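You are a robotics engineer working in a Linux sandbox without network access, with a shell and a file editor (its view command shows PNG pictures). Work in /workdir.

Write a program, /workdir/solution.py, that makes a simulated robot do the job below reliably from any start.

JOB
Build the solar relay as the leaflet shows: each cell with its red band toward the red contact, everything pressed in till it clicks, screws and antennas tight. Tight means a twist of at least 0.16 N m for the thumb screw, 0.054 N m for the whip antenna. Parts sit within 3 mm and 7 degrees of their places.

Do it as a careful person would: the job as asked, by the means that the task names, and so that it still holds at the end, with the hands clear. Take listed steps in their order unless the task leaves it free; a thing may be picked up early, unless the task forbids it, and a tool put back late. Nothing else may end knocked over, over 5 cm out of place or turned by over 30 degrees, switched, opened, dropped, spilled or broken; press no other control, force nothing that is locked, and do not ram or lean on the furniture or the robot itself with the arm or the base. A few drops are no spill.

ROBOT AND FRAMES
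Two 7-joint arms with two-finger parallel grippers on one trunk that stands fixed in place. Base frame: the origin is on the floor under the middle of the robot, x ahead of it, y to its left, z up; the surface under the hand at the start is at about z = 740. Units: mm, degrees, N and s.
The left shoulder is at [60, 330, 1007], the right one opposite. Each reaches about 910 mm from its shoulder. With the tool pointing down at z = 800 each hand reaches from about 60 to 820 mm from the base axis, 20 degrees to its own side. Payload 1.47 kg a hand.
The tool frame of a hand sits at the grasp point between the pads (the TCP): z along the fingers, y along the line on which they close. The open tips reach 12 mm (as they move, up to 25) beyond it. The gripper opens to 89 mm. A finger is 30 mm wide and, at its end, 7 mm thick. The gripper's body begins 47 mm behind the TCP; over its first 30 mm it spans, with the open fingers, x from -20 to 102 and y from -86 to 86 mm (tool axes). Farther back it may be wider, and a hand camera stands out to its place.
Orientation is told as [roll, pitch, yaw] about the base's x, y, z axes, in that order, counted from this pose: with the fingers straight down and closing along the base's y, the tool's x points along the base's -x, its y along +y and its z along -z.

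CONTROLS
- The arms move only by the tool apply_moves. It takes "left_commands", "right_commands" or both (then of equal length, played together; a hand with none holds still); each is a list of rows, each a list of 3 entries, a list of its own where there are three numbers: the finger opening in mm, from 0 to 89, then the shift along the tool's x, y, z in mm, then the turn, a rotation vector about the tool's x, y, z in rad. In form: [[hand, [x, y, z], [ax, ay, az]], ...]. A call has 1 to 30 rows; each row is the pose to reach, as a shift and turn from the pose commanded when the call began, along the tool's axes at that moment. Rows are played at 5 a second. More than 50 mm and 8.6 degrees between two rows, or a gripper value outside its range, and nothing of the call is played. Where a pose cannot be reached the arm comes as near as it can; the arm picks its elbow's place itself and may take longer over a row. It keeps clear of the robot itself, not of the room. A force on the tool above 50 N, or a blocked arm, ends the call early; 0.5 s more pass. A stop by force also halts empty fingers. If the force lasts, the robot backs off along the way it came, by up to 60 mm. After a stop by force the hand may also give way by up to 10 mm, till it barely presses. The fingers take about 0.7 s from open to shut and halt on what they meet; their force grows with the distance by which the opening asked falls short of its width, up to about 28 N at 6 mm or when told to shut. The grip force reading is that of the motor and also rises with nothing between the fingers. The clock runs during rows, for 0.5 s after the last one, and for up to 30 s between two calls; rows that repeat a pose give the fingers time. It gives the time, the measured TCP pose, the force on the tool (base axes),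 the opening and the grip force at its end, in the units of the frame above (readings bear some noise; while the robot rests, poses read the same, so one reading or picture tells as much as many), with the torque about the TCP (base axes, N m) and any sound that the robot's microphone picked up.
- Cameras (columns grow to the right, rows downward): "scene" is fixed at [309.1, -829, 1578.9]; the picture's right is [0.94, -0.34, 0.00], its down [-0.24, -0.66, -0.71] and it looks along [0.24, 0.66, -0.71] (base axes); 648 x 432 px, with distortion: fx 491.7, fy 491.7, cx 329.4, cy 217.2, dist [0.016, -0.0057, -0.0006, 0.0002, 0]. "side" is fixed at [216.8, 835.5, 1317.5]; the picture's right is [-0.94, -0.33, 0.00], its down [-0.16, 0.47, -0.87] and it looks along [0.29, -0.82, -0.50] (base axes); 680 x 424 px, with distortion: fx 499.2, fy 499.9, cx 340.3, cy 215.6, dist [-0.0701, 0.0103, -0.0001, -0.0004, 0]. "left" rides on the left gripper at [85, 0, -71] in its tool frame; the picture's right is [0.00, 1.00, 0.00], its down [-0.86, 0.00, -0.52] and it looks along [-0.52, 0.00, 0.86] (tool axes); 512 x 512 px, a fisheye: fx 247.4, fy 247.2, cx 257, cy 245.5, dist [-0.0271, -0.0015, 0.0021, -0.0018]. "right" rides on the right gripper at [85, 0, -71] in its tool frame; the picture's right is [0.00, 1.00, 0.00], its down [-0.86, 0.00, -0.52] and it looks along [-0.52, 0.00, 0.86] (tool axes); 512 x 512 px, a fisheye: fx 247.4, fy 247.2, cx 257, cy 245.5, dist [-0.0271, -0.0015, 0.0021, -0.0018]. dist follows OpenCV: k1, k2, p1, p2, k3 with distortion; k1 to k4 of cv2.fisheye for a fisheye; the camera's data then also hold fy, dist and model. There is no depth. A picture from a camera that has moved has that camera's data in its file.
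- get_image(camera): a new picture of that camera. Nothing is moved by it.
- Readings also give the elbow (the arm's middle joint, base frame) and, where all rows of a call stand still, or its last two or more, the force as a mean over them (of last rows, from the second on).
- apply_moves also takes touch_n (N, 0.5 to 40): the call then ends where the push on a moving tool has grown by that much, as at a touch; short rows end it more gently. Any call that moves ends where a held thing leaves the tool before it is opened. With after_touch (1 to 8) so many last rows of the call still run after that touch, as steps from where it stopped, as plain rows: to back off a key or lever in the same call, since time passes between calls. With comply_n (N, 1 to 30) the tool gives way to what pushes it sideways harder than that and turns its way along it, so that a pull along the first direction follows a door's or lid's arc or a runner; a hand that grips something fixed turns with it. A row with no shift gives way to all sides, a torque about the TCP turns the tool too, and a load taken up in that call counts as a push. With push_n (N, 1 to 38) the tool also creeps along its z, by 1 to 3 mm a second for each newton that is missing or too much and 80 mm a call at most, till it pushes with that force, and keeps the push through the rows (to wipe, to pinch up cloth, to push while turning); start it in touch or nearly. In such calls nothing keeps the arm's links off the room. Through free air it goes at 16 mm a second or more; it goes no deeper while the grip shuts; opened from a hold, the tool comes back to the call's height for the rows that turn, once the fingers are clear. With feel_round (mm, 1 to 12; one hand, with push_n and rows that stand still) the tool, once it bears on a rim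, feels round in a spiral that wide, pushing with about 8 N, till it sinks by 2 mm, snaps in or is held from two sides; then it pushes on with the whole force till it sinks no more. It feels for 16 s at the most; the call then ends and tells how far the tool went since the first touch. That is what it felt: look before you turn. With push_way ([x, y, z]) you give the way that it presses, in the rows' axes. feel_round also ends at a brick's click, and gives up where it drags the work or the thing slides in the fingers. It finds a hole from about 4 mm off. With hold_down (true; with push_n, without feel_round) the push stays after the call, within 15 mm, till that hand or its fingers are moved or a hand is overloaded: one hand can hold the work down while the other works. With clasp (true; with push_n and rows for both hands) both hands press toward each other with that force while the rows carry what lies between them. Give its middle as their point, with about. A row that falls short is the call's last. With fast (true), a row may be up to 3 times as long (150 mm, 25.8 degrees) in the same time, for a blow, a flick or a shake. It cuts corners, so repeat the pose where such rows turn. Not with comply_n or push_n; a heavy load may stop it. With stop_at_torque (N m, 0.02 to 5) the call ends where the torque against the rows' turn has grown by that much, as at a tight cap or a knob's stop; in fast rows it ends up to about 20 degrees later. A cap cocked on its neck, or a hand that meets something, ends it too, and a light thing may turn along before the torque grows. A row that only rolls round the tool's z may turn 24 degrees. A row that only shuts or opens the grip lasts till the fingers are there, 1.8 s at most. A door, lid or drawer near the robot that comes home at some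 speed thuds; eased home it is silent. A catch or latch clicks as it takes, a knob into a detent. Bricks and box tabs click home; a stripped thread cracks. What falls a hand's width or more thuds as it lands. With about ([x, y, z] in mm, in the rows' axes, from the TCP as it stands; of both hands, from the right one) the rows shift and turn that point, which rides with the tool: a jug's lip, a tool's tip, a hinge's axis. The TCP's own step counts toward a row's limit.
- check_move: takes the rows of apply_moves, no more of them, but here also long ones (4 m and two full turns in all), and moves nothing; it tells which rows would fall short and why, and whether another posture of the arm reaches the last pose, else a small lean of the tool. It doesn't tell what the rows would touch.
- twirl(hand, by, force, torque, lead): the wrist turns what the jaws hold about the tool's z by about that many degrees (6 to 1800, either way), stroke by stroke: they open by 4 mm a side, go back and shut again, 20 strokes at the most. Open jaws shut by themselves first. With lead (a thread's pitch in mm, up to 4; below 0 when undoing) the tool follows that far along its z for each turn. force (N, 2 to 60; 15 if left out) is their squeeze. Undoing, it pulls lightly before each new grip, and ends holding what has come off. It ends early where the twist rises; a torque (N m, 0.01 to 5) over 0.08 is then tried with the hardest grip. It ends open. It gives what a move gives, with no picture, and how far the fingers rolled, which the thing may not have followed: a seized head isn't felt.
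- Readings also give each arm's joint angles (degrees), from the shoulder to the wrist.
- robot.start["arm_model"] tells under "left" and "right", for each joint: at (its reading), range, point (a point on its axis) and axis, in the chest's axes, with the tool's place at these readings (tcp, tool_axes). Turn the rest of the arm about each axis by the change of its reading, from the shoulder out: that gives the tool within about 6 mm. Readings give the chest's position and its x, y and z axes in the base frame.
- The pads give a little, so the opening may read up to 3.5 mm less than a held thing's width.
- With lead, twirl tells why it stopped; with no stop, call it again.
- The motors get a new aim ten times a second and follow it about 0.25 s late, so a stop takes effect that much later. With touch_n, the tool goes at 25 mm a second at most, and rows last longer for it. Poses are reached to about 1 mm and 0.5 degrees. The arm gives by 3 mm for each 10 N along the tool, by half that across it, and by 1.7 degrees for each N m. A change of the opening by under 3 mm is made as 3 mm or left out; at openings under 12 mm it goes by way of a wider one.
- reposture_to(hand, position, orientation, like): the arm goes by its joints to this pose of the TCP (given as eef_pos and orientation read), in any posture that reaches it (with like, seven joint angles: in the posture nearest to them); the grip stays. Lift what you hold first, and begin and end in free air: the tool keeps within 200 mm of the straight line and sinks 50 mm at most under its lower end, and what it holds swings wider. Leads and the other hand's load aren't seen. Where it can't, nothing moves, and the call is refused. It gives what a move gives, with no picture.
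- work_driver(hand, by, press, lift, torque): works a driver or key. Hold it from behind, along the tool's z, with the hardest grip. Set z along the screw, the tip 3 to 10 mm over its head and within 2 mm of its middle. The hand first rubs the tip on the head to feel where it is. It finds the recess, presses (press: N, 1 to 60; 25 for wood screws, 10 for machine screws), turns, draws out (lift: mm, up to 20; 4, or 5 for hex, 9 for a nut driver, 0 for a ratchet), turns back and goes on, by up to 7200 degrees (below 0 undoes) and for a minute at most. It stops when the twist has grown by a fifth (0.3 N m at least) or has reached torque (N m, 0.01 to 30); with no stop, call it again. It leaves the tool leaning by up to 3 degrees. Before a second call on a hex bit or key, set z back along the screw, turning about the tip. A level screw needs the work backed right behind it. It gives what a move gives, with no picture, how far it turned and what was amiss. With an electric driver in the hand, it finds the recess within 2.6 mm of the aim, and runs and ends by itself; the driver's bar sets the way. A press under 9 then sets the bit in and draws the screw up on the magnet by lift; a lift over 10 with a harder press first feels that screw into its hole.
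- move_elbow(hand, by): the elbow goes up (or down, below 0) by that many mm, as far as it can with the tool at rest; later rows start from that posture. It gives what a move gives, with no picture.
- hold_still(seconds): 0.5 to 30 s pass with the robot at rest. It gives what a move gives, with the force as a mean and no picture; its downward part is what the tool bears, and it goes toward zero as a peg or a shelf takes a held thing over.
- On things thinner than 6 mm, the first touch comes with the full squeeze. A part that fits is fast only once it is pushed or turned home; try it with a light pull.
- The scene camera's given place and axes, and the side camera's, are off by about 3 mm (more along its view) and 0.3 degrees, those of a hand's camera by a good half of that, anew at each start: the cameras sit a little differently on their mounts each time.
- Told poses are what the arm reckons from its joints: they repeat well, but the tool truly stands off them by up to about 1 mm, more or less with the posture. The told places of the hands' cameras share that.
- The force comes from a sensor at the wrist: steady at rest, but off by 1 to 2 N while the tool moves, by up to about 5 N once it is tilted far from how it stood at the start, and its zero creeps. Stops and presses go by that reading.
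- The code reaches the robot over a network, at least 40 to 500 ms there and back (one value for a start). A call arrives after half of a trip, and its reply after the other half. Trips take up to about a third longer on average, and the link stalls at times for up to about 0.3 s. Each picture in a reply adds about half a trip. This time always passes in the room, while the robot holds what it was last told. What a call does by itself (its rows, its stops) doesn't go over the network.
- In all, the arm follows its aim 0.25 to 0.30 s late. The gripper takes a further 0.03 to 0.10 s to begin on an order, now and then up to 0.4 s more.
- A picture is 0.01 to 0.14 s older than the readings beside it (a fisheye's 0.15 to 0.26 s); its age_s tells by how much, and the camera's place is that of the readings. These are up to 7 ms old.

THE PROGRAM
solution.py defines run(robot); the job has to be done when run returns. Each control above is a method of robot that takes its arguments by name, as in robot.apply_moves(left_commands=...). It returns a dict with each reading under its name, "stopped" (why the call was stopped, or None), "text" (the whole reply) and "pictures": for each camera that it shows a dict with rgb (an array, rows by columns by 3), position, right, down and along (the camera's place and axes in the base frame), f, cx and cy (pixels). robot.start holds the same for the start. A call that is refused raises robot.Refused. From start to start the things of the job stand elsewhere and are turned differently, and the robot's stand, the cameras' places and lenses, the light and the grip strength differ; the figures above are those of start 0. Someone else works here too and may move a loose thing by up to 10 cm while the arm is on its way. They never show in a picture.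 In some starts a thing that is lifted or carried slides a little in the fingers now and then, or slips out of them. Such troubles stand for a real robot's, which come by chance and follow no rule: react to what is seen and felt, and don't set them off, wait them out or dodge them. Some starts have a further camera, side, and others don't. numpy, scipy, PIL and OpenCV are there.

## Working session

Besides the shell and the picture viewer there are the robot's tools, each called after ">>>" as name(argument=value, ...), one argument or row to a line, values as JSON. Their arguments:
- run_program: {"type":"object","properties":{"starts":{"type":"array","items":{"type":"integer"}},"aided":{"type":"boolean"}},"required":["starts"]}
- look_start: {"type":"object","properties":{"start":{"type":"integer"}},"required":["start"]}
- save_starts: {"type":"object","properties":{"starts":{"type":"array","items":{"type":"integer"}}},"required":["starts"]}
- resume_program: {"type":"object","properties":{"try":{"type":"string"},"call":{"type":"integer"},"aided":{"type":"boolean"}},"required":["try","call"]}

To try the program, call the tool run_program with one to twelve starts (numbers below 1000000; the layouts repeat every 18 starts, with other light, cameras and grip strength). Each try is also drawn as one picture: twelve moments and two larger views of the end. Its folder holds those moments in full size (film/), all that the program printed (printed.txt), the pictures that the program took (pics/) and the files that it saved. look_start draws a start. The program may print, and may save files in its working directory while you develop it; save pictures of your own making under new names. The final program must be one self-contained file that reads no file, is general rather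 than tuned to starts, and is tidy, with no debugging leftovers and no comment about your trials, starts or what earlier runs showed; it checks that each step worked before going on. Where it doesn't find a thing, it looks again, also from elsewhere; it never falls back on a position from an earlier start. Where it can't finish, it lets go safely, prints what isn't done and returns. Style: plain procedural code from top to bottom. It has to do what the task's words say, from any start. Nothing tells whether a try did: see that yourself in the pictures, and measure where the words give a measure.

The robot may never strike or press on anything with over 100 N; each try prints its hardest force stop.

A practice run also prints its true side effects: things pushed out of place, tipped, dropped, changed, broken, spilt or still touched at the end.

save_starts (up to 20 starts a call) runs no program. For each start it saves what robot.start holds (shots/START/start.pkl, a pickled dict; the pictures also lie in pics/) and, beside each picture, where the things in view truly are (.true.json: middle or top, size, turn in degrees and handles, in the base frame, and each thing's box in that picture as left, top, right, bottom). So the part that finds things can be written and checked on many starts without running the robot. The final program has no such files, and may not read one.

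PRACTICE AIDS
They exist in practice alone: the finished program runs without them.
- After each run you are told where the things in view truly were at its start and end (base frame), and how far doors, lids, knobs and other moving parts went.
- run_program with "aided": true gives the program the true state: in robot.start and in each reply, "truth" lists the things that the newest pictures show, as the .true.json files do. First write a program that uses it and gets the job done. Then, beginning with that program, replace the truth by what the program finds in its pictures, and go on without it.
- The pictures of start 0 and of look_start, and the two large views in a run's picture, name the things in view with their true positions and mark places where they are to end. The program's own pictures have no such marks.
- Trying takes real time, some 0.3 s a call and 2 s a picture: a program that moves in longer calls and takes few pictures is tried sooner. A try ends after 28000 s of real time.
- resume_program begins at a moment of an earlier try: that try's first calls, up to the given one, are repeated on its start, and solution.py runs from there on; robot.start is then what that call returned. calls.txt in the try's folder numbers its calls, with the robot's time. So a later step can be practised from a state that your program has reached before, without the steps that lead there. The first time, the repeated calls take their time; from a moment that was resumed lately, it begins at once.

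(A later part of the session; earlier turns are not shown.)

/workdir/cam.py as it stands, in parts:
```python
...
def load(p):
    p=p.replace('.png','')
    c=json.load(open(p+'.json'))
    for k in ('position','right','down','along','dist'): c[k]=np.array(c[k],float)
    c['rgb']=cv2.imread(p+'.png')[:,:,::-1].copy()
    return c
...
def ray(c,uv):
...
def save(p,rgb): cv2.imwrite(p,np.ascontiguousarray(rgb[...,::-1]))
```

```bash
cd /workdir; cat runs/005*/printed.txt | cut -c1-220 | head -70
```

```text
 [ 560. -130.  900.] err [ 0.4 -1.   0.1] [-0.1  0.2 -0.1] [67.3, 25.5, -52.1, 105.9, 23.1, 60.0, -174.0] [157.9, -203.0, 1257.1] [0.2, 0.0, 0.5] 5.2 [360.0, 0.0]
    [ 560. -130.  900.] err [ 0.  -0.6 -0.1] [ 0.   0.  -0.1] [67.4, 25.3, -52.1, 106.2, 23.0, 59.7, -173.9] [157.9, -203.0, 1258.0] [0.2, -0.1, 0.0] 7.2 None
 [ 720. -130.  900.] err [-0.1 -0.2 -0.3] [-0.1  0.2 -0.1] [31.6, 55.9, -33.1, 49.6, 27.3, 80.7, -173.3] [303.1, -214.1, 1134.8] [-0.2, 0.5, 0.1] 9.0 [360.0, 0.0]
    [ 720. -130.  900.] err [-0.2 -0.4  0.2] [0. 0. 0.] [31.8, 55.5, -33.2, 50.2, 27.3, 80.3, -173.4] [301.0, -213.9, 1137.0] [0.2, 0.0, -0.1] 11.0 None
 [ 720. -330.  900.] err [-0.6 -0.9  0.4] [ 0.   0.  -0.1] [-8.2, 42.6, 13.0, 67.6, -9.3, 70.8, -175.4] [295.0, -352.1, 1188.2] [-0.4, 0.0, -0.4] 13.1 [360.0, 0.0]
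    [ 720. -330.  900.] err [-0.4 -0.1 -0.1] [0. 0. 0.] [-8.0, 42.7, 12.9, 67.5, -9.2, 70.7, -175.4] [296.2, -351.0, 1186.9] [0.0, 0.1, -0.2] 15.1 None
 [ 560. -330.  900.] err [-0.9 -0.1 -0.3] [-0.1 -0.2 -0. ] [-25.8, 10.7, 27.0, 116.8, -6.1, 53.6, -175.5] [161.0, -352.0, 1286.0] [0.4, 0.0, -0.3] 16.9 [350.0, 0.0]
    [ 560. -330.  900.] err [ 0.  -0.2 -0.2] [0. 0. 0.] [-25.7, 11.0, 26.9, 116.3, -6.1, 54.0, -175.5] [161.8, -353.0, 1286.0] [-0.1, 0.0, 0.0] 18.8 None
 [ 350. -330.  900.] err [ 0.  -0.1  0. ] [-0.1 -0.4 -0. ] [-133.0, 44.4, 135.1, 155.8, -33.9, 63.0, -151.7] [-34.9, -486.0, 1242.1] [0.1, 0.5, 0.0] 21.4 [350.0, -50.0]
    [ 350. -330.  900.] err [ 0.1 -0.2  0. ] [0. 0. 0.] [-132.7, 44.1, 134.8, 155.5, -33.6, 63.3, -151.9] [-33.1, -486.0, 1243.0] [-0.1, 0.2, 0.2] 23.4 None
 [ 350. -600.  900.] err [0.1 1.4 1. ] [0. 0. 0.] [-130.5, 68.0, 107.0, 132.7, -62.6, 86.8, -175.2] [-74.0, -564.9, 1131.1] [0.2, 0.0, -0.2] 26.5 [360.0, 0.0]
    [ 350. -600.  900.] err [0.1 1.4 1. ] [0. 0. 0.] [-130.5, 68.0, 107.0, 132.7, -62.6, 86.8, -175.2] [-74.0, -564.9, 1131.1] [0.1, 0.1, -0.3] 28.5 None
 [ 600. -700.  900.] err [-80.9  30.6  -1.2] [ 0.1 -0.  -0.3] [-87.4, 92.2, 112.6, 92.3, -91.4, 112.7, -175.5] [122.0, -621.0, 1015.9] [0.1, 0.4, -0.2] 31.4 [350.0, 0.0]
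    [ 600. -700.  900.] err [-80.9  30.6  -1.1] [ 0.1 -0.  -0.3] [-87.4, 92.2, 112.6, 92.3, -91.4, 112.6, -175.5] [122.0, -621.0, 1015.9] [0.0, 0.4, -0.3] 33.5 None
 [ 560. -130.  900.] err [-77.9  30.5   0.8] [ 0.1  0.1 -0.3] [-39.2, 85.8, 108.2, 113.9, -78.4, 104.7, -102.8] [317.1, -475.1, 1044.9] [-0.1, 0.0, -0.1] 37.8 [310.0, -70.0]
    [ 560. -130.  900.] err [-77.9  30.4   0.7] [ 0.1 -0.  -0.3] [-39.2, 85.8, 108.2, 113.9, -78.4, 104.7, -102.8] [317.1, -475.1, 1044.9] [-0.2, 0.1, 0.0] 39.8 None
 [350. 100. 900.] err [-76.7  32.5   0.2] [ 0.1  0.1 -0.3] [-0.3, 78.6, 103.0, 108.0, -75.0, 98.4, -69.5] [344.9, -280.0, 1075.9] [0.1, 0.0, 0.1] 43.0 [280.0, -100.0]
    [350. 100. 900.] err [-76.5  32.4   0.2] [ 0.1 -0.  -0.3] [-0.3, 78.6, 103.0, 108.0, -75.0, 98.4, -69.5] [345.1, -279.8, 1077.1] [0.1, 0.0, 0.1] 44.9 None
 [560. 100. 900.] err [-77.8  31.6   0.5] [ 0.1 -0.  -0.3] [3.1, 78.5, 98.0, 76.1, -80.5, 100.3, -98.7] [342.2, -262.0, 1073.1] [-0.1, -0.1, -0.1] 47.7 [280.0, -70.0]
    [560. 100. 900.] err [-77.8  31.7   0.5] [ 0.1 -0.  -0.3] [3.1, 78.5, 98.0, 76.1, -80.5, 100.3, -98.7] [342.2, -262.0, 1073.1] [-0.2, 0.0, -0.1] 49.7 None
 [ 560. -130.  900.] err [-78.4  32.7  -0.2] [ 0.1  0.1 -0.3] [-39.5, 83.9, 107.1, 114.0, -77.2, 102.9, -102.9] [315.1, -476.0, 1053.4] [-0.5, -0.1, 0.1] 52.7 [310.0, -70.0]
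    [ 560. -130.  900.] err [-78.4  32.7  -0.2] [ 0.1 -0.  -0.3] [-39.5, 83.9, 107.1, 114.0, -77.2, 102.9, -102.9] [315.1, -476.0, 1053.4] [-0.4, 0.2, 0.0] 54.6 None
 [ 560. -130.  900.] err [-78.3  32.1  -0.4] [-0.2  0.  -0.1] [-41.4, 77.2, 103.5, 114.3, -72.8, 96.9, -14.4] [306.2, -478.9, 1084.1] [-0.3, 0.0, -0.1] 58.8 [220.0, -160.0]
    [ 560. -130.  900.] err [-78.3  32.2  -0.4] [-0.2  0.  -0.1] [-41.4, 77.2, 103.5, 114.3, -72.8, 96.9, -14.5] [306.2, -478.9, 1084.1] [-0.2, -0.1, 0.1] 60.8 None
 [ 560. -130.  900.] err [-77.9  31.1  -0.2] [-0.2  0.  -0.4] [-43.5, 67.9, 99.0, 114.9, -66.3, 88.7, 73.2] [290.0, -476.9, 1124.9] [0.1, -0.1, -0.2] 64.2 [130.0, -250.0]
    [ 560. -130.  900.] err [-78.   31.4  -0.1] [-0.2  0.  -0.3] [-43.5, 67.9, 99.0, 114.9, -66.3, 88.7, 73.0] [290.0, -476.9, 1124.9] [0.0, 0.0, -0.3] 66.3 None
 [ 560. -130.  900.] err [-77.5  31.1   0.3] [-0.1  -0.02 -0.3 ] [-45.3, 56.6, 94.0, 115.9, -58.1, 79.2, 148.9] [268.0, -466.0, 1171.2] [-0.6, 0.3, 0.1] 69.5 [50.0, -330.0]
    [ 560. -130.  900.] err [-77.8  31.6  -0.1] [-0.1  -0.02 -0.1 ] [-45.3, 56.7, 93.9, 115.9, -58.2, 79.2, 148.8] [268.0, -466.0, 1171.2] [-0.6, 0.4, 0.1] 71.5 None
 [ 400. -330.  900.] err [-79.1  32.4  -0.1] [ 0.05 -0.3  -0.1 ] [-103.0, 78.3, 122.5, 156.3, -55.9, 91.2, 137.3] [40.1, -614.1, 1094.0] [-0.2, 0.4, -0.3] 73.7 [80.0, -330.0]
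    [ 400. -330.  900.] err [-78.9  32.4   0. ] [-0.1  -0.02  0.  ] [-102.8, 78.1, 122.5, 156.1, -55.7, 91.4, 137.3] [41.0, -614.0, 1094.9] [-0.1, 0.4, 0.0] 75.7 None
 [ 560. -130.  900.] err [-77.2  31.6   0.7] [-0.23  0.16 -0.1 ] [-45.0, 56.0, 93.6, 115.6, -57.5, 79.1, 148.5] [267.0, -463.9, 1174.1] [0.1, 0.2, 0.1] 78.0 [50.0, -330.0]
    [ 560. -130.  900.] err [-77.8  31.4   0.4] [-0.1  -0.02 -0.1 ] [-45.4, 56.1, 93.8, 115.9, -57.7, 78.8, 148.5] [267.1, -465.0, 1173.1] [-0.1, 0.4, -0.1] 80.0 None
 [ 560. -130.  900.] err [-78.1  31.9  -0.1] [ 0.08 -0.06 -0.1 ] [-42.6, 73.1, 101.5, 114.7, -69.9, 92.9, 24.4] [298.9, -480.0, 1102.0] [-0.2, 0.6, 0.2] 84.4 [180.0, -200.0]
    [ 560. -130.  900.] err [-78.2  31.7  -0.1] [ 0.14  0.01 -0.3 ] [-42.6, 73.1, 101.5, 114.7, -69.9, 92.9, 24.5] [298.9, -480.0, 1102.0] [0.0, 0.2, 0.2] 86.5 None
 [ 560. -130.  900.] err [-78.2  31.8   0.2] [ 0.1 -0.  -0.1] [-39.7, 83.7, 107.0, 114.0, -77.0, 102.7, -103.2] [315.0, -475.8, 1054.0] [-0.3, 0.4, -0.2] 90.9 [310.0, -70.0]
    [ 560. -130.  900.] err [-78.2  31.7   0.2] [ 0.1 -0.  -0.3] [-39.7, 83.7, 107.0, 114.0, -77.0, 102.7, -103.0] [315.1, -475.9, 1055.0] [-0.4, 0.5, -0.2] 92.9 None
 [ 561. -130.  900.] err [-78.1  31.3   0.3] [ 0.1 -0.  -0.3] [-39.7, 83.6, 106.9, 113.9, -77.0, 102.7, -103.2] [315.1, -475.9, 1055.0] [-0.2, 0.6, 0.0] 94.1 [310.0, -70.0]
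    [ 561. -130.  900.] err [-78.2  31.3   0.3] [ 0.1 -0.  -0.3] [-39.7, 83.6, 106.9, 113.9, -77.0, 102.7, -103.2] [315.1, -475.9, 1055.0] [-0.2, 0.6, -0.1] 96.0 None
 [ 561.  -130.5  900. ] err [-78.2  31.8   0.3] [ 0.1 -0.  -0.3] [-39.7, 83.6, 106.9, 113.9, -77.0, 102.7, -103.2] [315.1, -475.9, 1055.0] [-0.2, 0.5, 0.1] 97.3 [310.0, -70.0]
    [ 561.  -130.5  900. ] err [-78.2  31.9   0.3] [ 0.1 -0.  -0.3] [-39.7, 83.6, 106.9, 113.9, -77.0, 102.7, -103.2] [315.1, -475.9, 1055.0] [-0.3, 0.4, -0.1] 99.2 None
 [ 560. -130.  898.] err [-78.2  31.8   0. ] [ 0.1 -0.  -0.3] [-39.8, 83.8, 106.7, 114.2, -77.2, 102.5, -103.0] [315.0, -477.0, 1054.1] [-0.2, 0.6, 0.2] 100.5 [310.0, -70.0]
    [ 560. -130.  898.] err [-78.1  31.8   0.1] [ 0.1 -0.  -0.3] [-39.8, 83.8, 106.7, 114.2, -77.2, 102.5, -103.0] [315.0, -477.0, 1054.1] [-0.2, 0.5, 0.3] 102.6 None
45.39398813247681
time: 102.6
left_eef_pos: [300.0, 500.2, 1000.8]
left_orientation: [0.0, 0.0, -0.1]
left_force: [0.2, -0.5, -0.7]
left_mean force: [0.15, -0.42, -0.5]
left_torque: [0.07, 0.03, -0.01]
left_opening: 88.8
left_gripper_force: 0.1
left_joint angles: [42.6, -70.1, -48.0, 138.9, -45.1, 99.1, -167.2]
left_elbow: [-108.1, 537.1, 1140.1]
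right_eef_pos: [481.9, -98.2, 898.1]
right_orientation: [0.1, 0.0, -0.3]
right_force: [-0.2, 0.5, 0.3]
right_mean force: [-0.17, 0.51, 0.22]
right_torque: [-0.09, -0.03, 0.0]
right_opening: 88.8
right_gripper_force: 0.0
right_joint angles: [-39.8, 83.8, 106.7, 114.2, -77.2, 102.5, -103.0]
right_elbow: [315.0, -477.0, 1054.1]
chest position: [0.1, 0.1, 1007.0]
chest axes: [[1.0, 0.0, 0.0], [0.0, 1.0, 0.0], [0.0, 0.0, 1.0]]
lid0 [ 498.4 -395.   851.2] err [-78.7  32.7  -0.2] [ 0.   0.1 -0.3] [-90.5, 97.4, 108.0, 140.9, -80.5, 107.2, -129.0] [108.1, -623.0, 985.1] [0.0, 0.2, 0.1] 108.5 [310.0, -40.0]
lid1 [ 442.8 -395.9  860.2] err [-79.8  32.2  -1.1] [ 0.   0.  -0.2] [-101.2, 88.0, 114.0, 168.0, -93.8, 105.3, -68.4] [50.9, -626.0, 1039.2] [-0.2, 0.4, 0.0] 115.3 [240.0, -100.0]
lid2 [ 441.1 -395.8  860.2] err [-79.   31.9  -0.7] [-0.13  0.15 -0.2 ] [-79.3, 60.9, 99.0, 133.6, -56.7, 105.9, 11.6] [157.9, -568.0, 1157.0] [-0.1, 0.2, 0.3] 121.8 [190.0, -200.0]
lid3 [ 441.2 -394.1  860.2] err [-79.2  32.1  -0.7] [ 0.34  0.07 -0.  ] [-104.9, 57.0, 95.0, 136.1, -32.9, 79.6, 67.8] [48.0, -579.0, 1169.9] [0.2, 0.6, -0.1] 128.3 [150.0, -270.0]
lid4 [ 400.1 -432.7  851.2] err [-79.4  32.2  -0.7] [ 0.08  0.21 -0.2 ] [-121.5, 84.9, 111.2, 158.4, -68.2, 93.0, -3.4] [-50.0, -603.0, 1052.1] [0.0, 0.2, -0.1] 135.2 [220.0, -180.0]
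rack0 [ 711.2 -420.   875.2] err [-78.9  30.9  -0.5] [-0.26  0.   -0.45] [-81.3, 85.3, 96.1, 122.5, -103.7, 70.7, -134.9] [156.1, -610.0, 1037.1] [-0.3, 0.5, 0.3] 143.2 [320.0, -40.0]
```

```bash
cd /workdir; cat > mont.py <<'E'
import sys,pickle,cv2,numpy as np
from cam import *
# mont.py out cols scale x0 y0 x1 y1 files...
out=sys.argv[1]; cols=int(sys.argv[2]); s=float(sys.argv[3]); x0,y0,x1,y1=map(int,sys.argv[4:8])
ims=[]
for f in sys.argv[8:]:
    im=pickle.load(open(f,'rb'))['rgb'] if f.endswith('pkl') else cv2.imread(f)[:,:,::-1]
    im=cv2.resize(im[y0:y1,x0:x1],None,fx=s,fy=s,interpolation=cv2.INTER_CUBIC)
    im=(255*(im/255.)**.75).astype(np.uint8).copy()
    cv2.putText(im,f.split('/')[-1][:-4],(4,14),0,.5,(255,0,255),1)
    ims.append(im)
while len(ims)%cols: ims.append(ims[0]*0)
save(out,np.vstack([np.hstack(ims[i:i+cols]) for i in range(0,len(ims),cols)]))
E
d=runs/005_start0; python3 mont.py v/a.png 3 1.4 20 0 490 400 $d/{lid0,lid1,lid2,lid3,rack0,rack1,tray1,pan1,keep1}.pkl
```

```text
(no output)
```

View /workdir/v/a.png

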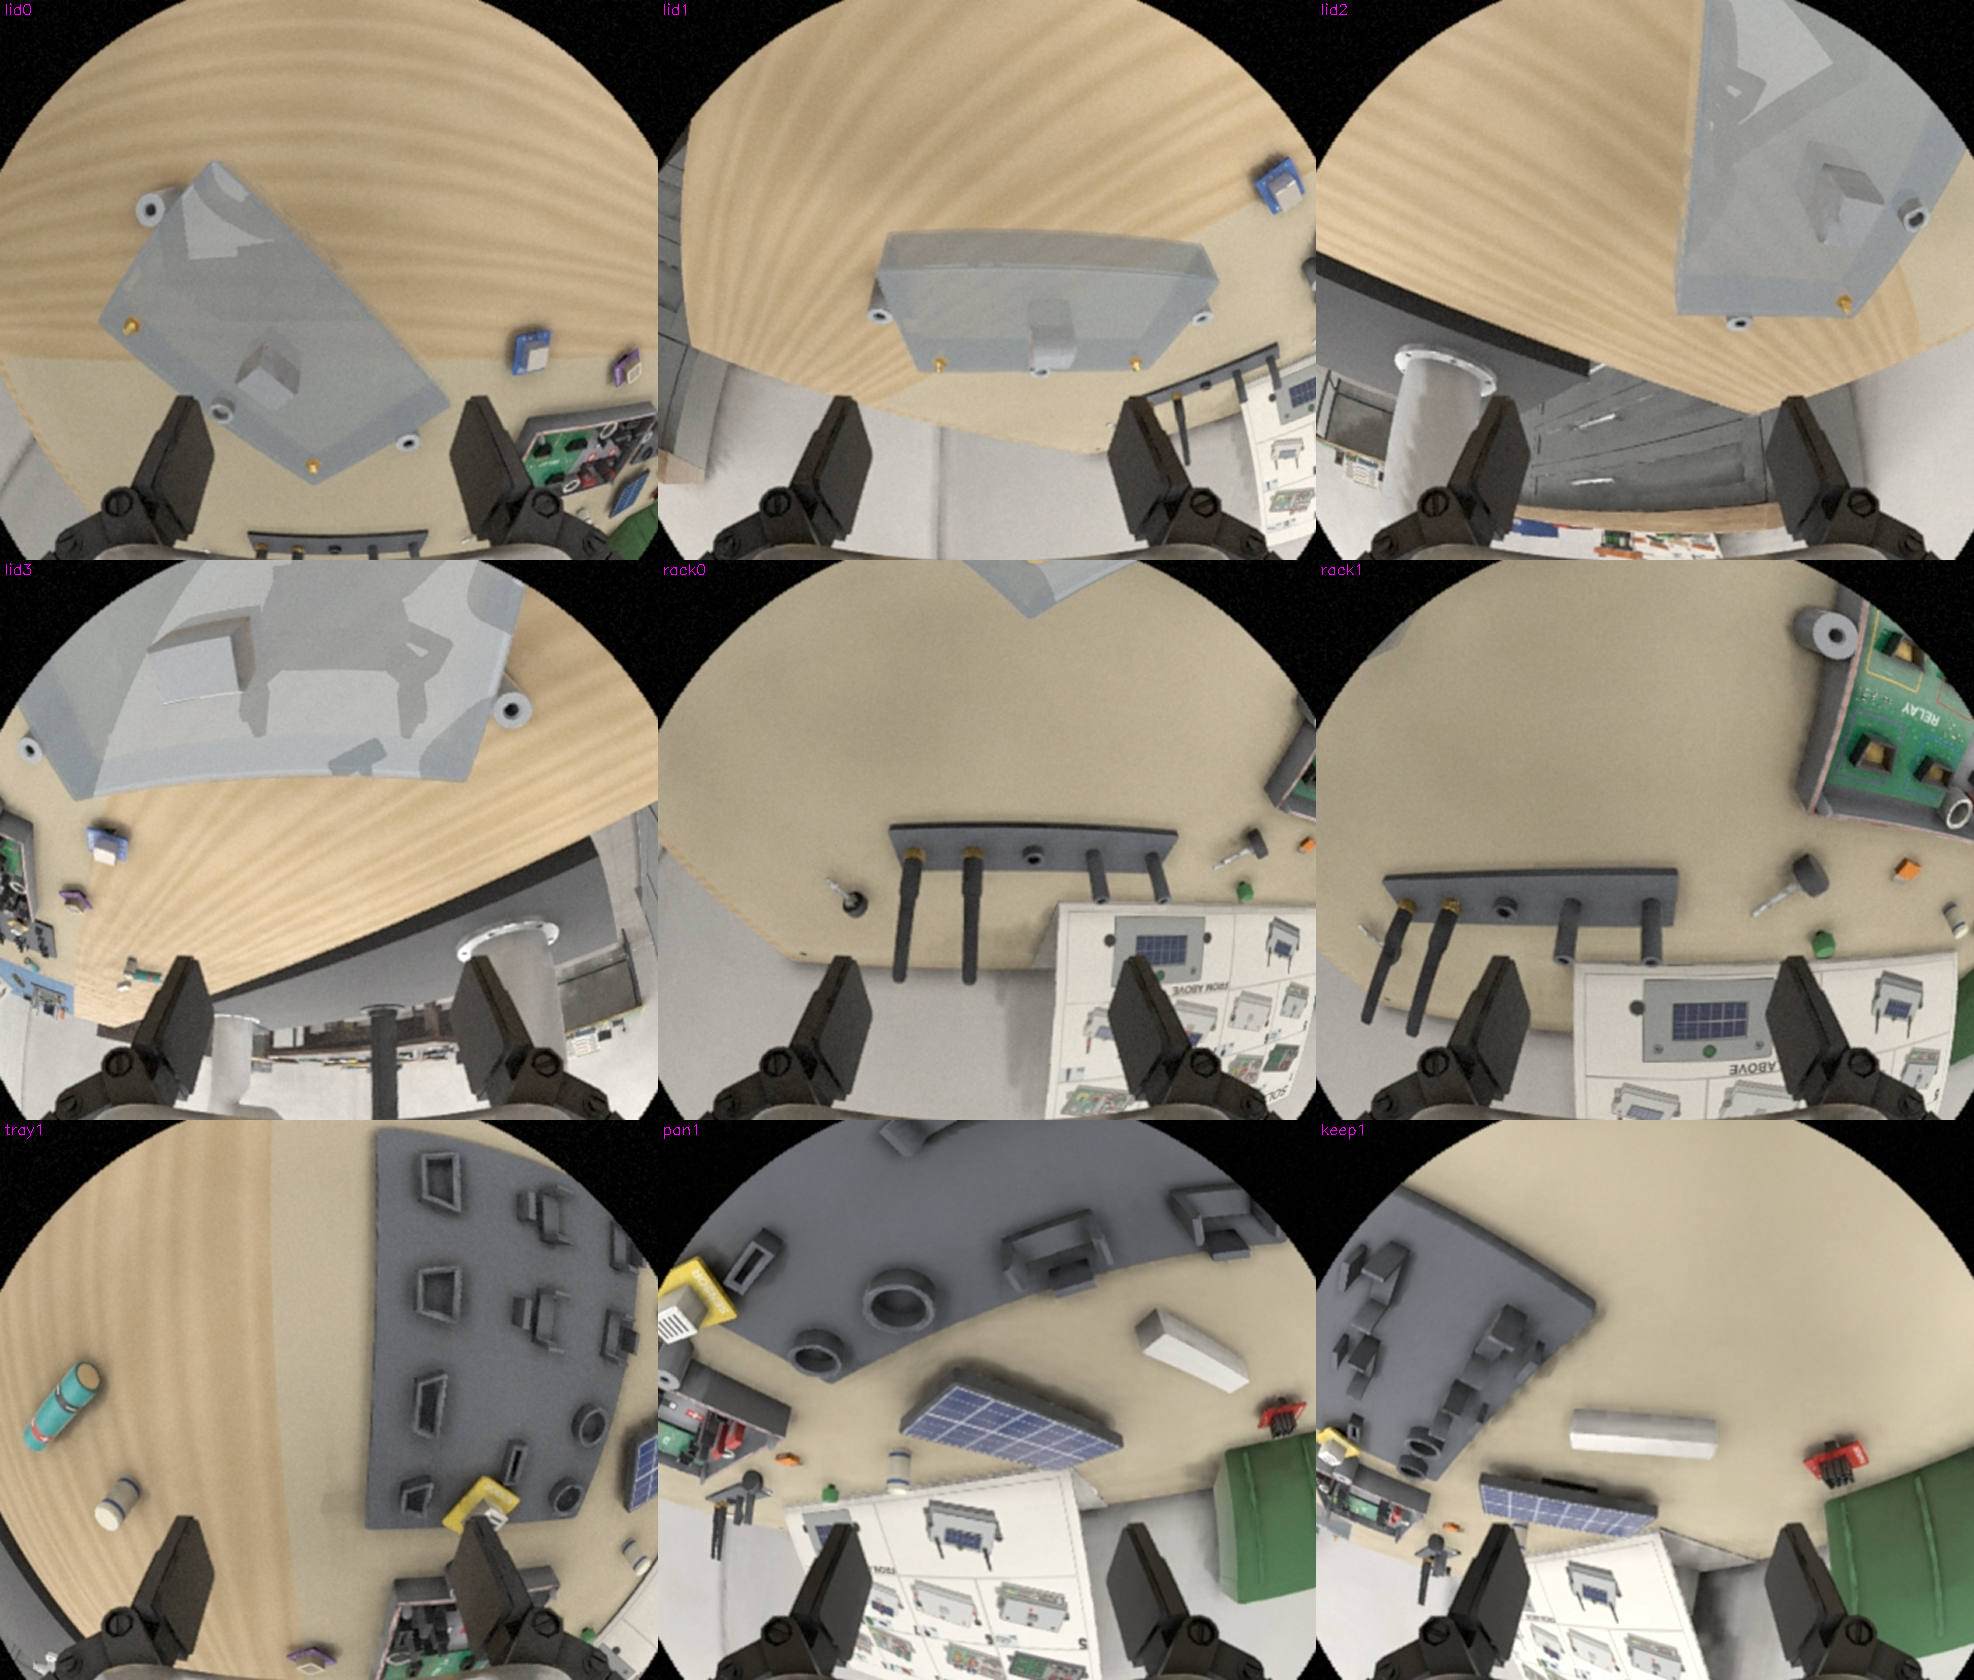

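```bash
cd /workdir; mkdir -p src; cat > src/10_core.py <<'E'
"""Builds the solar relay of the leaflet. Lengths are in mm, angles in degrees, poses are 4x4 matrices."""
import math

import cv2
import numpy as np
from scipy.spatial.transform import Rotation

HANDS = ("right", "left")
TABLE = 740.0
UP = np.array([0.0, 0.0, 1.0])
STATE = {}


# ---------------------------------------------------------------- poses

def shift(x=0.0, y=0.0, z=0.0):
    pose = np.eye(4)
    pose[:3, 3] = x, y, z
    return pose


def turn(axis, degrees):
    """A turn about "x", "y", "z" or a unit vector."""
    vector = np.eye(3)["xyz".index(axis)] if isinstance(axis, str) else np.asarray(axis)
    return twist(np.r_[0, 0, 0, vector * math.radians(degrees)])


def twist(six):
    """The pose given by a shift and a rotation vector (rad)."""
    pose = shift(*six[:3])
    pose[:3, :3] = cv2.Rodrigues(np.array(six[3:], float))[0]
    return pose


def untwist(pose):
    return np.r_[pose[:3, 3], Rotation.from_matrix(pose[:3, :3]).as_rotvec()]


def inverse(pose):
    back = np.eye(4)
    back[:3, :3] = pose[:3, :3].T
    back[:3, 3] = -pose[:3, :3].T @ pose[:3, 3]
    return back


def carry(pose, points):
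    return np.asarray(points, float) @ pose[:3, :3].T + pose[:3, 3]


def unit(vectors):
    return vectors / (np.linalg.norm(vectors, axis=-1, keepdims=True) + 1e-12)


def apart(one, other):
    """Distance and angle between two poses."""
    six = untwist(inverse(one) @ other)
    return np.linalg.norm(six[:3]), math.degrees(np.linalg.norm(six[3:]))


def heading(pose):
    return math.degrees(math.atan2(pose[1, 0], pose[0, 0]))


def lifted(pose, height):
    return shift(z=height) @ pose


DOWN = np.diag([-1.0, 1.0, -1.0, 1.0])
E
cat > src/20_arm.py <<'E'


# ---------------------------------------------------------------- arm model

def chain(hand, joints):
    """Tool poses, joint places and joint axes for rows of joint angles."""
    arm = STATE["arms"][hand]
    angles = np.radians(joints - arm["at"])
    frames = np.broadcast_to(np.eye(3), (len(joints), 3, 3))
    origins = np.zeros((len(joints), 3))
    places, axes = [], []
    for axis, point, angle in zip(arm["axis"], arm["point"], angles.T):
        places.append(frames @ point + origins)
        axes.append(frames @ axis)
        cross = np.cross(np.eye(3), axis)
        frames = frames @ (np.eye(3) + np.sin(angle)[:, None, None] * cross
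                           + (1 - np.cos(angle))[:, None, None] * (cross @ cross))
        origins = places[-1] - frames @ point
    poses = np.tile(np.eye(4), (len(joints), 1, 1))
    poses[:, :3, :3] = frames @ arm["tool_axes"].T
    poses[:, :3, 3] = frames @ arm["tcp"] + origins
    return poses, np.stack(places, 1), np.stack(axes, 1)


def solve(hand, poses, swivel=0.0, seeds=None):
    """Elbow-up joint angles for tool poses, with the third joint at swivel; and whether each pose is met."""
    arm = STATE["arms"][hand]
    poses = np.asarray(poses)
    if seeds is None:
        wrists = poses[:, :3, 3] - 240 * poses[:, :3, 2] - arm["point"][0]
        joints = np.tile([0.0, 30, swivel, 100, 0, 70, 0], (len(poses), 1))
        joints[:, 0] = np.degrees(np.arctan2(wrists[:, 1], wrists[:, 0])) * arm["axis"][0, 2]
        between = np.swapaxes(chain(hand, joints)[0][:, :3, :3], 1, 2) @ poses[:, :3, :3]
        joints[:, 6] = arm["roll"] * np.degrees(np.arctan2(between[:, 1, 0] - between[:, 0, 1],
                                                           between[:, 0, 0] + between[:, 1, 1]))
    else:
        joints = np.array(seeds, float)
    free = [0, 1, 3, 4, 5, 6]
    for _ in range(22):
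        now, places, axes = chain(hand, joints)
        off = poses[:, :3, 3] - now[:, :3, 3]
        spin = Rotation.from_matrix(poses[:, :3, :3] @ np.swapaxes(now[:, :3, :3], 1, 2)).as_rotvec()
        miss = np.concatenate([off, 250 * spin], 1)
        if np.abs(miss).max() < 0.2:
            break
        slope = np.concatenate([np.cross(axes, now[:, None, :3, 3] - places), 250 * axes], 2)[:, free]
        step = np.linalg.solve(slope @ np.swapaxes(slope, 1, 2) + 100 * np.eye(6), slope @ miss[..., None])[..., 0]
        joints[:, free] += np.degrees(step) / np.maximum(1, np.abs(step).max(1, keepdims=True) / 0.5)
        joints[:, 3] = np.maximum(joints[:, 3], 22)
    if seeds is None:
        joints[:, 6] = (joints[:, 6] + 180) % 360 - 180
    inside = ((joints > arm["range"][:, 0] + 7) & (joints < arm["range"][:, 1] - 7)).all(1)
    return joints, inside & (np.linalg.norm(miss, axis=1) < 1.5) & (joints[:, 3] > 32)


def read_arms(start):
    chest = np.array(start["chest position"], float)
    axes = np.array(start["chest axes"], float)
    STATE["arms"] = {}
    for hand in HANDS:
        told = {key: np.array(value, float) for key, value in start["arm_model"][hand].items()}
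        arm = dict(at=told["at"], range=told["range"], axis=unit(told["axis"] @ axes),
                   point=told["point"] @ axes + chest, tcp=told["tcp"] @ axes + chest,
                   tool_axes=told["tool_axes"] @ axes)
        arm["roll"] = np.sign(arm["axis"][6] @ arm["tool_axes"][2])
        STATE["arms"][hand] = arm
E
cat > dev.py <<'E'
import pickle,time
def begin(robot):
    STATE.update(robot=robot,now=robot.start,aim={},grip={}); read_arms(robot.start)
    for h in HANDS: STATE['aim'][h]=tool(h); STATE['grip'][h]=robot.start[h+'_opening']
def tool(hand):
    r=STATE['now']; T=shift(*r[hand+'_eef_pos'])
    T[:3,:3]=Rotation.from_euler('xyz',r[hand+'_orientation'],degrees=True).as_matrix()
    return T@DOWN
def odd(r):
    ls=[l for l in r['text'].split('\n') if not l.startswith(('left_','right_','chest','time','taken')) and 'joints allow' not in l]
    if ls or r['stopped']: print('   >>',r['stopped'] if r['stopped'] not in ls else '',ls)
def call(name,**a):
    r=getattr(STATE['robot'],name)(**a); odd(r)
    if 'time' in r: STATE['now']=r
    return r
def go(h,T=None,g=None,step=40,hold=0,**kw):
    A=STATE['aim'][h]; T=A if T is None else T; g=STATE['grip'][h] if g is None else g
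    six=untwist(inverse(A)@T); d,a=apart(A,T); n=min(30-hold,max(1,math.ceil(d/step),math.ceil(a/8)))
    rows=[[float(g),(six[:3]*i/n).tolist(),(six[3:]*i/n).tolist()] for i in range(1,n+1)]
    r=call('apply_moves',**{h+'_commands':rows+rows[-1:]*hold},**kw); STATE['grip'][h]=g
    d,a=apart(T,tool(h))
    STATE['aim'][h]=tool(h) if r['stopped'] or d>4 or a>2 or 'push_n' in kw else T
    return r
def post(h,T):
    for sw in (0,30,-30):
        q,ok=solve(h,[T],sw)
        if ok[0]: break
    else: print('no ik',T[:3,3]); return None
    e=Rotation.from_matrix((T@DOWN)[:3,:3]).as_euler('xyz',degrees=True)
    t=STATE['now']['time']
    try: r=call('reposture_to',hand=h,position=T[:3,3].tolist(),orientation=e.tolist(),like=q[0].tolist())
    except STATE['robot'].Refused as x: print('refused',x); return None
    STATE['aim'][h]=tool(h)
    if STATE.get('verbose'): print('post',q[0].round(),r[h+'_joint angles'],untwist(inverse(T)@tool(h)).round(3),round(r['time']-t,1))
    return r
def shot(h,n,cam=None):
    cam=cam or h
    r=call('get_image',camera=cam); p=r['pictures'][cam]; p['tool']=tool(h); p['opening']=STATE['now'][h+'_opening']; p['truth']=r.get('truth')
    pickle.dump(p,open(n+'.pkl','wb')); return p
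def pose_at(p,yaw=0,pitch=0): return shift(*p)@turn('z',yaw)@turn('y',pitch)@DOWN
def viewpose(target,yaw,pitch,dist,up):
    T=pose_at([0,0,0],yaw,pitch); R=T[:3,:3]
    d=R@np.array([-np.sin(np.radians(31-up)),0,np.cos(np.radians(31-up))])
    T[:3,3]=np.array(target)-d*dist-R@np.array([85,0,-71]); return T
def visit(h,T,z=900):
    A=STATE['aim'][h]
    if A[2,3]<z-5: go(h,lifted(A,z-A[2,3]))
    if post(h,lifted(T,max(0,z-T[2,3]))) is None: return False
    go(h,T,hold=1); return True
def rep(h,tag=''):
    r=STATE['now']; print(tag,r[h+'_eef_pos'],r[h+'_orientation'],'F',r[h+'_force'],'T',r[h+'_torque'],'open',r[h+'_opening'],r[h+'_gripper_force'],'t',r['time'])
E
cat > ex.py <<'E'
def run(robot):
    begin(robot); t=time.time(); STATE['verbose']=1
    post('left',pose_at([250,560,1050],0)); h='right'
    C=shift(579,-105,740)@turn('z',-91)
    k=0
    for yaw in (0,-60,-120,180,120,60):
        for cx in (-50,50):
            if visit(h,viewpose(carry(C,[cx,0,15]),yaw,0,135,22)): shot(h,f'case{k}')
            k+=1
        STATE['verbose']=yaw==0
    for yaw in (0,-90,90):
        for cx in (-50,50):
            if visit(h,viewpose(carry(C,[cx,0,15]),yaw,-25,125,10)): shot(h,f'case{k}')
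            k+=1
    L=shift(442,-395,740)@turn('z',-138); k=0
    for yaw in (-48,-138,132,42):
        for pitch,up in ((0,22),(-30,10)):
            if visit(h,viewpose(carry(L,[0,0,30]),yaw,pitch,150,up)): shot(h,f'lid{k}')
            k+=1
    for n,p in (('radio',[448,-226,750]),('pos',[466,-105,750]),('cell',[341,111,749]),('caps',[370,59,755]),('screw',[699,-191,750]),('fuse',[686,-97,743]),('sens',[556,55,756])):
        for k,(yaw,pitch,up,d) in enumerate(((-10,0,28,108),(-70,-25,15,115),(70,-25,15,115))):
            if visit(h,viewpose(p,yaw,pitch,d,up)): shot(h,f'{n}{k}')
    for k,(yaw,pitch,up,d) in enumerate(((0,-30,10,150),(50,-30,10,150),(-50,-30,10,150))):
        if visit(h,viewpose([710,-420,790],yaw,pitch,d,up),950): shot(h,f'rack{k}')
    visit(h,pose_at([350,-250,850],-30))
    for g in (89,60,30,15,0):
        go(h,g=g,hold=3); rep(h); shot(h,f'fing{g}')
    go(h,g=89)
    print(time.time()-t)
E
cat src/10_core.py src/20_arm.py dev.py ex.py > solution.py
cat > t.py <<'E'
exec(open('solution.py').read())
st=pickle.load(open('shots/0/start.pkl','rb')); read_arms(st)
for h in HANDS:
    t=time.time()
    P=[pose_at([x,-200 if h=='right' else 200,770],y,p) for x in (300,450,600,740,800) for y,p in ((0,0),(-90,0),(180,45),(90,30))]
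    q,ok=solve(h,P); print(time.time()-t); print(np.c_[q.round(),ok])
E
python3 t.py
```

```text
0.012350320816040039
[[  28.  -11.    0.  169.   -0.   22. -152.    1.]
 [  28.  -11.    0.  169.   -0.   22.  -62.    1.]
 [  42.  -12.    0.  176. -123.   35.  162.    0.]
 [  43.    3.    0.  152.  -29.   50.  156.    1.]
 [  18.   11.    0.  141.   -0.   28. -162.    1.]
 [  18.   11.    0.  141.   -0.   28.  -72.    1.]
 [  22.    8.    0.  151. -144.   27.  163.    1.]
 [  30.   20.    0.  127.  -33.   53.  145.    1.]
 [  14.   32.    0.  108.   -0.   40. -166.    1.]
 [  14.   32.    0.  108.   -0.   40.  -76.    1.]
 [  13.   27.    0.  121. -144.   16.  154.    1.]
 [  23.   40.    0.   95.  -31.   62.  132.    1.]
 [  11.   59.    0.   59.   -0.   61. -169.    0.]
 [  11.   59.    0.   59.   -0.   61.  -79.    1.]
 [   7.   46.    0.   91. -115.    5.  120.    1.]
 [  20.   81.    0.   22.  -28.   88.  114.    0.]
 [  10.   77.    0.   25.   -0.   76. -170.    0.]
 [  10.   79.    0.   22.   -0.   79.  -80.    0.]
 [   5.   55.    0.   80.  -86.    4.   90.    1.]
 [  19.   94.    0.   22.  -28.   93.  107.    0.]]
0.011436223983764648
[[  28.  -11.    0.  169.    0.   22. -152.    1.]
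 [  28.  -11.    0.  169.    0.   22.  118.    1.]
 [  42.  -12.    0.  176. -123.   35.  161.    0.]
 [  16.  -10.    0.  169.   70.   31. -138.    1.]
 [  18.   11.    0.  141.   -0.   28. -162.    1.]
 [  18.   11.    0.  141.   -0.   28.  108.    1.]
 [  22.    8.    0.  151. -144.   27.  163.    1.]
 [   9.   13.    0.  141.   57.   36. -132.    1.]
 [  14.   32.    0.  108.   -0.   40. -166.    1.]
 [  14.   32.    0.  108.   -0.   40.  104.    1.]
 [  13.   27.    0.  122. -144.   16.  154.    1.]
 [   5.   33.    0.  109.   45.   45. -120.    1.]
 [  11.   59.    0.   60.   -0.   61. -169.    0.]
 [  11.   59.    0.   60.   -0.   61.  101.    1.]
 [   7.   46.    0.   91. -115.    5.  120.    1.]
 [   2.   59.    0.   64.   35.   61. -106.    1.]
 [  10.   75.    0.   30.   -0.   72. -170.    0.]
 [  10.   75.    0.   31.   -0.   72.  100.    0.]
 [   5.   55.    0.   80.  -86.    4.   90.    1.]
 [   1.   83.    0.   22.   31.   78.  -95.    0.]]
```

>>> run_program(
  starts=[0],
  aided=true,
)

```text
start 0: the program ran to its end; ended at 394 s after 206 calls; force stops 0; side effects: none; picture: runs/006_start0/film.png
truly, at the start (base frame, mm): relay case middle [579.0, -105.0, 758.0], turned -91.0 degrees; drying capsule middle [726.0, -4.0, 755.0], turned -20.0 degrees; drying capsule middle [370.0, 59.0, 755.0], turned 119.0 degrees; relay lid middle [442.0, -395.0, 765.0], turned -138.0 degrees; radio module middle [448.0, -226.0, 749.0], turned 101.0 degrees; position module middle [466.0, -105.0, 749.0], turned 38.0 degrees; charger module middle [771.0, 250.0, 750.0], turned -180.0 degrees; sensor module middle [556.0, 55.0, 756.0], turned 149.0 degrees; lithium cell middle [568.0, 369.0, 749.0], turned -163.0 degrees; lithium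 cell middle [341.0, 111.0, 749.0], turned 117.0 degrees; fuse middle [686.0, -97.0, 743.0], turned -105.0 degrees; cell keeper middle [352.0, 258.0, 746.0], turned 80.0 degrees; cell keeper middle [690.0, 188.0, 746.0], turned -140.0 degrees; thumb screw middle [765.0, -518.0, 751.0], turned -166.0 degrees; thumb screw middle [699.0, -191.0, 751.0], turned -37.0 degrees; vent cap middle [758.0, -137.0, 749.0], turned -108.0 degrees
truly, at the end (base frame, mm): relay case middle [579.0, -105.0, 758.0], turned -91.0 degrees; drying capsule middle [726.0, -4.0, 755.0], turned -20.0 degrees; drying capsule middle [370.0, 59.0, 755.0], turned 119.0 degrees; relay lid middle [442.0, -395.0, 765.0], turned -138.0 degrees; radio module middle [448.0, -226.0, 749.0], turned 101.0 degrees; position module middle [466.0, -105.0, 749.0], turned 38.0 degrees; charger module middle [771.0, 250.0, 750.0], turned -180.0 degrees; sensor module middle [556.0, 55.0, 756.0], turned 149.0 degrees; lithium cell middle [568.0, 369.0, 749.0], turned -163.0 degrees; lithium cell middle [341.0, 111.0, 749.0], turned 117.0 degrees; fuse middle [686.0, -97.0, 743.0], turned -105.0 degrees; cell keeper middle [352.0, 258.0, 746.0], turned 80.0 degrees; cell keeper middle [690.0, 188.0, 746.0], turned -140.0 degrees; thumb screw middle [765.0, -518.0, 751.0], turned -166.0 degrees; thumb screw middle [699.0, -191.0, 751.0], turned -37.0 degrees; vent cap middle [758.0, -137.0, 749.0], turned -108.0 degrees
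post [-50. -36.   0. 135.   0.  81. 130.] [-50.9, -35.8, 0.3, 135.1, 0.2, 80.6, 129.1] [ 0.6   -0.1    0.3   -0.002 -0.002  0.003] 6.5
post [  25.   38.    0.   74.   -0.   68. -155.] [25.3, 38.6, 0.0, 73.4, -0.1, 68.1, -154.7] [-0.346  0.408  0.     0.002  0.002 -0.002] 2.4
post [  17.   30.    0.   87.   -0.   63. -163.] [15.7, 29.8, 1.3, 87.4, -0.8, 62.7, -162.8] [ 0.109  0.392 -0.7    0.    -0.002  0.   ] 1.5
post [ 22.  27.   0.  92.  -0.  61. -98.] [22.1, 27.2, -0.4, 91.5, 0.1, 61.4, -98.3] [ 0.133 -0.169 -0.6    0.002 -0.002  0.   ] 2.5
post [  12.   21.    0.  101.   -0.   58. -108.] [13.0, 21.2, -0.8, 100.6, 0.4, 58.2, -108.1] [ 0.557 -0.334  0.1    0.     0.    -0.002] 1.3
no ik [ 777.14224662 -204.77858641  900.        ]
no ik [ 764.14224662 -110.77858641  900.        ]
 [349.8, -250.3, 850.0] [0.0, -0.2, -29.9] F [0.1, 0.2, -0.2] T [-0.03, 0.0, -0.01] open 88.8 0.1 t 380.1
 [349.8, -250.3, 850.0] [0.0, -0.2, -29.9] F [0.1, 0.1, -0.2] T [-0.02, 0.01, -0.01] open 60.1 0.1 t 383.2
 [349.8, -250.3, 850.0] [0.0, -0.2, -29.9] F [0.1, 0.0, -0.2] T [0.0, 0.01, -0.01] open 30.0 0.0 t 386.1
 [349.8, -250.3, 850.0] [0.0, -0.2, -29.9] F [0.1, 0.2, -0.2] T [-0.02, 0.01, -0.01] open 14.8 0.1 t 388.8
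 [349.8, -250.3, 850.0] [0.0, -0.2, -29.9] F [0.0, 0.3, -0.3] T [-0.04, 0.0, -0.01] open 0.0 22.4 t 391.6
218.01290035247803
```

```bash
cd /workdir; cat runs/006*/printed.txt | cut -c1-260 | head -60
```

```text
post [-50. -36.   0. 135.   0.  81. 130.] [-50.9, -35.8, 0.3, 135.1, 0.2, 80.6, 129.1] [ 0.6   -0.1    0.3   -0.002 -0.002  0.003] 6.5
post [  25.   38.    0.   74.   -0.   68. -155.] [25.3, 38.6, 0.0, 73.4, -0.1, 68.1, -154.7] [-0.346  0.408  0.     0.002  0.002 -0.002] 2.4
post [  17.   30.    0.   87.   -0.   63. -163.] [15.7, 29.8, 1.3, 87.4, -0.8, 62.7, -162.8] [ 0.109  0.392 -0.7    0.    -0.002  0.   ] 1.5
post [ 22.  27.   0.  92.  -0.  61. -98.] [22.1, 27.2, -0.4, 91.5, 0.1, 61.4, -98.3] [ 0.133 -0.169 -0.6    0.002 -0.002  0.   ] 2.5
post [  12.   21.    0.  101.   -0.   58. -108.] [13.0, 21.2, -0.8, 100.6, 0.4, 58.2, -108.1] [ 0.557 -0.334  0.1    0.     0.    -0.002] 1.3
no ik [ 777.14224662 -204.77858641  900.        ]
no ik [ 764.14224662 -110.77858641  900.        ]
 [349.8, -250.3, 850.0] [0.0, -0.2, -29.9] F [0.1, 0.2, -0.2] T [-0.03, 0.0, -0.01] open 88.8 0.1 t 380.1
 [349.8, -250.3, 850.0] [0.0, -0.2, -29.9] F [0.1, 0.1, -0.2] T [-0.02, 0.01, -0.01] open 60.1 0.1 t 383.2
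 [349.8, -250.3, 850.0] [0.0, -0.2, -29.9] F [0.1, 0.0, -0.2] T [0.0, 0.01, -0.01] open 30.0 0.0 t 386.1
 [349.8, -250.3, 850.0] [0.0, -0.2, -29.9] F [0.1, 0.2, -0.2] T [-0.02, 0.01, -0.01] open 14.8 0.1 t 388.8
 [349.8, -250.3, 850.0] [0.0, -0.2, -29.9] F [0.0, 0.3, -0.3] T [-0.04, 0.0, -0.01] open 0.0 22.4 t 391.6
218.01290035247803
```

```bash
cd /workdir; cat > ba.py <<'E'
from cam import *
import pickle,glob,itertools
from scipy.optimize import least_squares
exec(open('src/10_core.py').read())
def campose(c):
    T=np.eye(4); T[:3,:3]=np.c_[c['right'],c['down'],c['along']]; T[:3,3]=c['position']; return T
def corr(c,six):
    T=campose(c)@twist(six); d=dict(c); d['right'],d['down'],d['along'],d['position']=T[:3,0],T[:3,1],T[:3,2],T[:3,3]; return d
def calib(cs):
    sift=cv2.SIFT_create(contrastThreshold=.02); F=[]
    for c in cs:
        g=cv2.resize(cv2.cvtColor(c['rgb'],cv2.COLOR_RGB2GRAY),None,fx=2,fy=2,interpolation=cv2.INTER_CUBIC); m=np.zeros_like(g); cv2.circle(m,(512,500),480,255,-1); m[600:]=0
        k,d=sift.detectAndCompute(g,m); F.append(((np.array([p.pt for p in k])-.75)/2,d))
    M=[]
    for i,j in itertools.combinations(range(len(cs)),2):
        if np.linalg.norm(cs[i]['position']-cs[j]['position'])>250: continue
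        m=[a for a,b in cv2.BFMatcher().knnMatch(F[i][1],F[j][1],k=2) if a.distance<.7*b.distance]
        if len(m)>3: M.append((i,j,F[i][0][[a.queryIdx for a in m]],F[j][0][[a.trainIdx for a in m]]))
    def res(six):
        C=[corr(c,np.r_[six[:3],six[3:]/100]) for c in cs]; out=[]
        for i,j,a,b in M:
            n=unit(np.cross(ray(C[i],a),ray(C[j],b))); out.append(n@(C[j]['position']-C[i]['position']))
        return np.concatenate(out)
    s=least_squares(lambda x:np.r_[res(x),x*.1],np.zeros(6),loss='cauchy',f_scale=.3)
    r=res(s.x); print(len(r),s.x.round(2),np.median(abs(res(np.zeros(6)))),np.median(abs(r)))
    return np.r_[s.x[:3],s.x[3:]/100]
if __name__=='__main__':
    fs=[f for f in sorted(glob.glob('runs/006_start0/*.pkl')) if 'fing' not in f and 'lid' not in f]
    cs=[pickle.load(open(f,'rb')) for f in fs]
    six=calib(cs); np.save('six0r.npy',six)
    print(np.round(inverse(cs[0]['tool'])@campose(cs[0]),3)); print(np.round(inverse(cs[0]['tool'])@campose(cs[0])@twist(six),3))
    print(np.round(inverse(cs[9]['tool'])@campose(cs[9]),3))
E
python3 ba.py; python3 -c "
exec(open('solution.py').read())
from ba import *
for s in range(8):
  st=pickle.load(open(f'shots/{s}/start.pkl','rb')); STATE['now']=st
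  for h in HANDS:
    c=st['pictures'][h]; T=inverse(tool(h))@campose(c); print(s,h,T[:3,3].round(1),T[:3,2].round(3),T[:3,0].round(3),c['f'],c['cx'],c['cy'],c['dist'],c['rgb'].shape)
"
```

```text
13341 [-0.07  0.96 -1.01  0.07  0.24 -0.18] 6.283208692936309 6.266760778902749
[[-1.0000e-03 -8.5600e-01 -5.1700e-01  8.5873e+01]
 [ 1.0000e+00 -1.0000e-03  1.0000e-03 -1.3320e+00]
 [-1.0000e-03 -5.1700e-01  8.5600e-01 -7.1600e+01]
 [ 0.0000e+00  0.0000e+00  0.0000e+00  1.0000e+00]]
[[ 2.0000e-03 -8.5700e-01 -5.1600e-01  8.5576e+01]
 [ 1.0000e+00  0.0000e+00  3.0000e-03 -1.4050e+00]
 [-3.0000e-03 -5.1600e-01  8.5600e-01 -7.2959e+01]
 [ 0.0000e+00  0.0000e+00  0.0000e+00  1.0000e+00]]
[[-1.0000e-03 -8.5700e-01 -5.1600e-01  8.3313e+01]
 [ 1.0000e+00 -1.0000e-03 -1.0000e-03 -8.1600e-01]
 [ 0.0000e+00 -5.1600e-01  8.5700e-01 -7.0737e+01]
 [ 0.0000e+00  0.0000e+00  0.0000e+00  1.0000e+00]]
0 right [ 85.9  -1.3 -71.6] [-0.517 -0.     0.856] [-0.002  1.    -0.001] 247.4 257.0 245.5 [-0.0271 -0.0015  0.0021 -0.0018] (512, 512, 3)
0 left [ 85.2  -0.4 -70.7] [-0.517  0.001  0.856] [-0.     1.    -0.001] 247.4 257.0 245.5 [-0.0271 -0.0015  0.0021 -0.0018] (512, 512, 3)
1 right [ 86.1   0.1 -71. ] [-0.516  0.002  0.857] [ 0.     1.    -0.001] 247.4 257.0 245.5 [-0.0271 -0.0015  0.0021 -0.0018] (512, 512, 3)
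1 left [ 85.6  -0.  -70.5] [-0.515  0.001  0.857] [ 0.     1.    -0.001] 247.4 257.0 245.5 [-0.0271 -0.0015  0.0021 -0.0018] (512, 512, 3)
2 right [ 86.6  -0.8 -71.5] [-0.518 -0.002  0.856] [-0.002  1.     0.001] 247.4 257.0 245.5 [-0.0271 -0.0015  0.0021 -0.0018] (512, 512, 3)
2 left [ 85.7  -0.4 -70.2] [-0.518 -0.     0.855] [-0.  1.  0.] 247.4 257.0 245.5 [-0.0271 -0.0015  0.0021 -0.0018] (512, 512, 3)
3 right [ 85.8   0.8 -71.2] [-0.517  0.     0.856] [-0.  1. -0.] 247.4 257.0 245.5 [-0.0271 -0.0015  0.0021 -0.0018] (512, 512, 3)
3 left [ 85.7   0.2 -70.7] [-0.517 -0.     0.856] [-0.  1.  0.] 247.4 257.0 245.5 [-0.0271 -0.0015  0.0021 -0.0018] (512, 512, 3)
4 right [ 85.3  -1.2 -71.2] [-0.516  0.001  0.857] [ 0.001  1.    -0.001] 247.4 257.0 245.5 [-0.0271 -0.0015  0.0021 -0.0018] (512, 512, 3)
4 left [ 85.2  -0.5 -70.2] [-0.517  0.001  0.856] [ 0.  1. -0.] 247.4 257.0 245.5 [-0.0271 -0.0015  0.0021 -0.0018] (512, 512, 3)
5 right [ 84.   -1.2 -71.3] [-0.516 -0.002  0.856] [-0.001  1.     0.002] 247.4 257.0 245.5 [-0.0271 -0.0015  0.0021 -0.0018] (512, 512, 3)
5 left [ 84.8  -0.8 -70.3] [-0.516 -0.001  0.856] [0.    1.    0.001] 247.4 257.0 245.5 [-0.0271 -0.0015  0.0021 -0.0018] (512, 512, 3)
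6 right [ 84.1  -0.7 -71.4] [-0.517  0.001  0.856] [0.001 1.    0.   ] 247.4 257.0 245.5 [-0.0271 -0.0015  0.0021 -0.0018] (512, 512, 3)
6 left [ 84.5  -0.1 -70.6] [-0.516 -0.     0.856] [0. 1. 0.] 247.4 257.0 245.5 [-0.0271 -0.0015  0.0021 -0.0018] (512, 512, 3)
7 right [ 83.7   0.6 -71.3] [-0.516 -0.     0.856] [-0.001  1.     0.   ] 247.4 257.0 245.5 [-0.0271 -0.0015  0.0021 -0.0018] (512, 512, 3)
7 left [ 84.4   0.3 -70.7] [-0.516  0.     0.856] [0.001 1.    0.   ] 247.4 257.0 245.5 [-0.0271 -0.0015  0.0021 -0.0018] (512, 512, 3)
```

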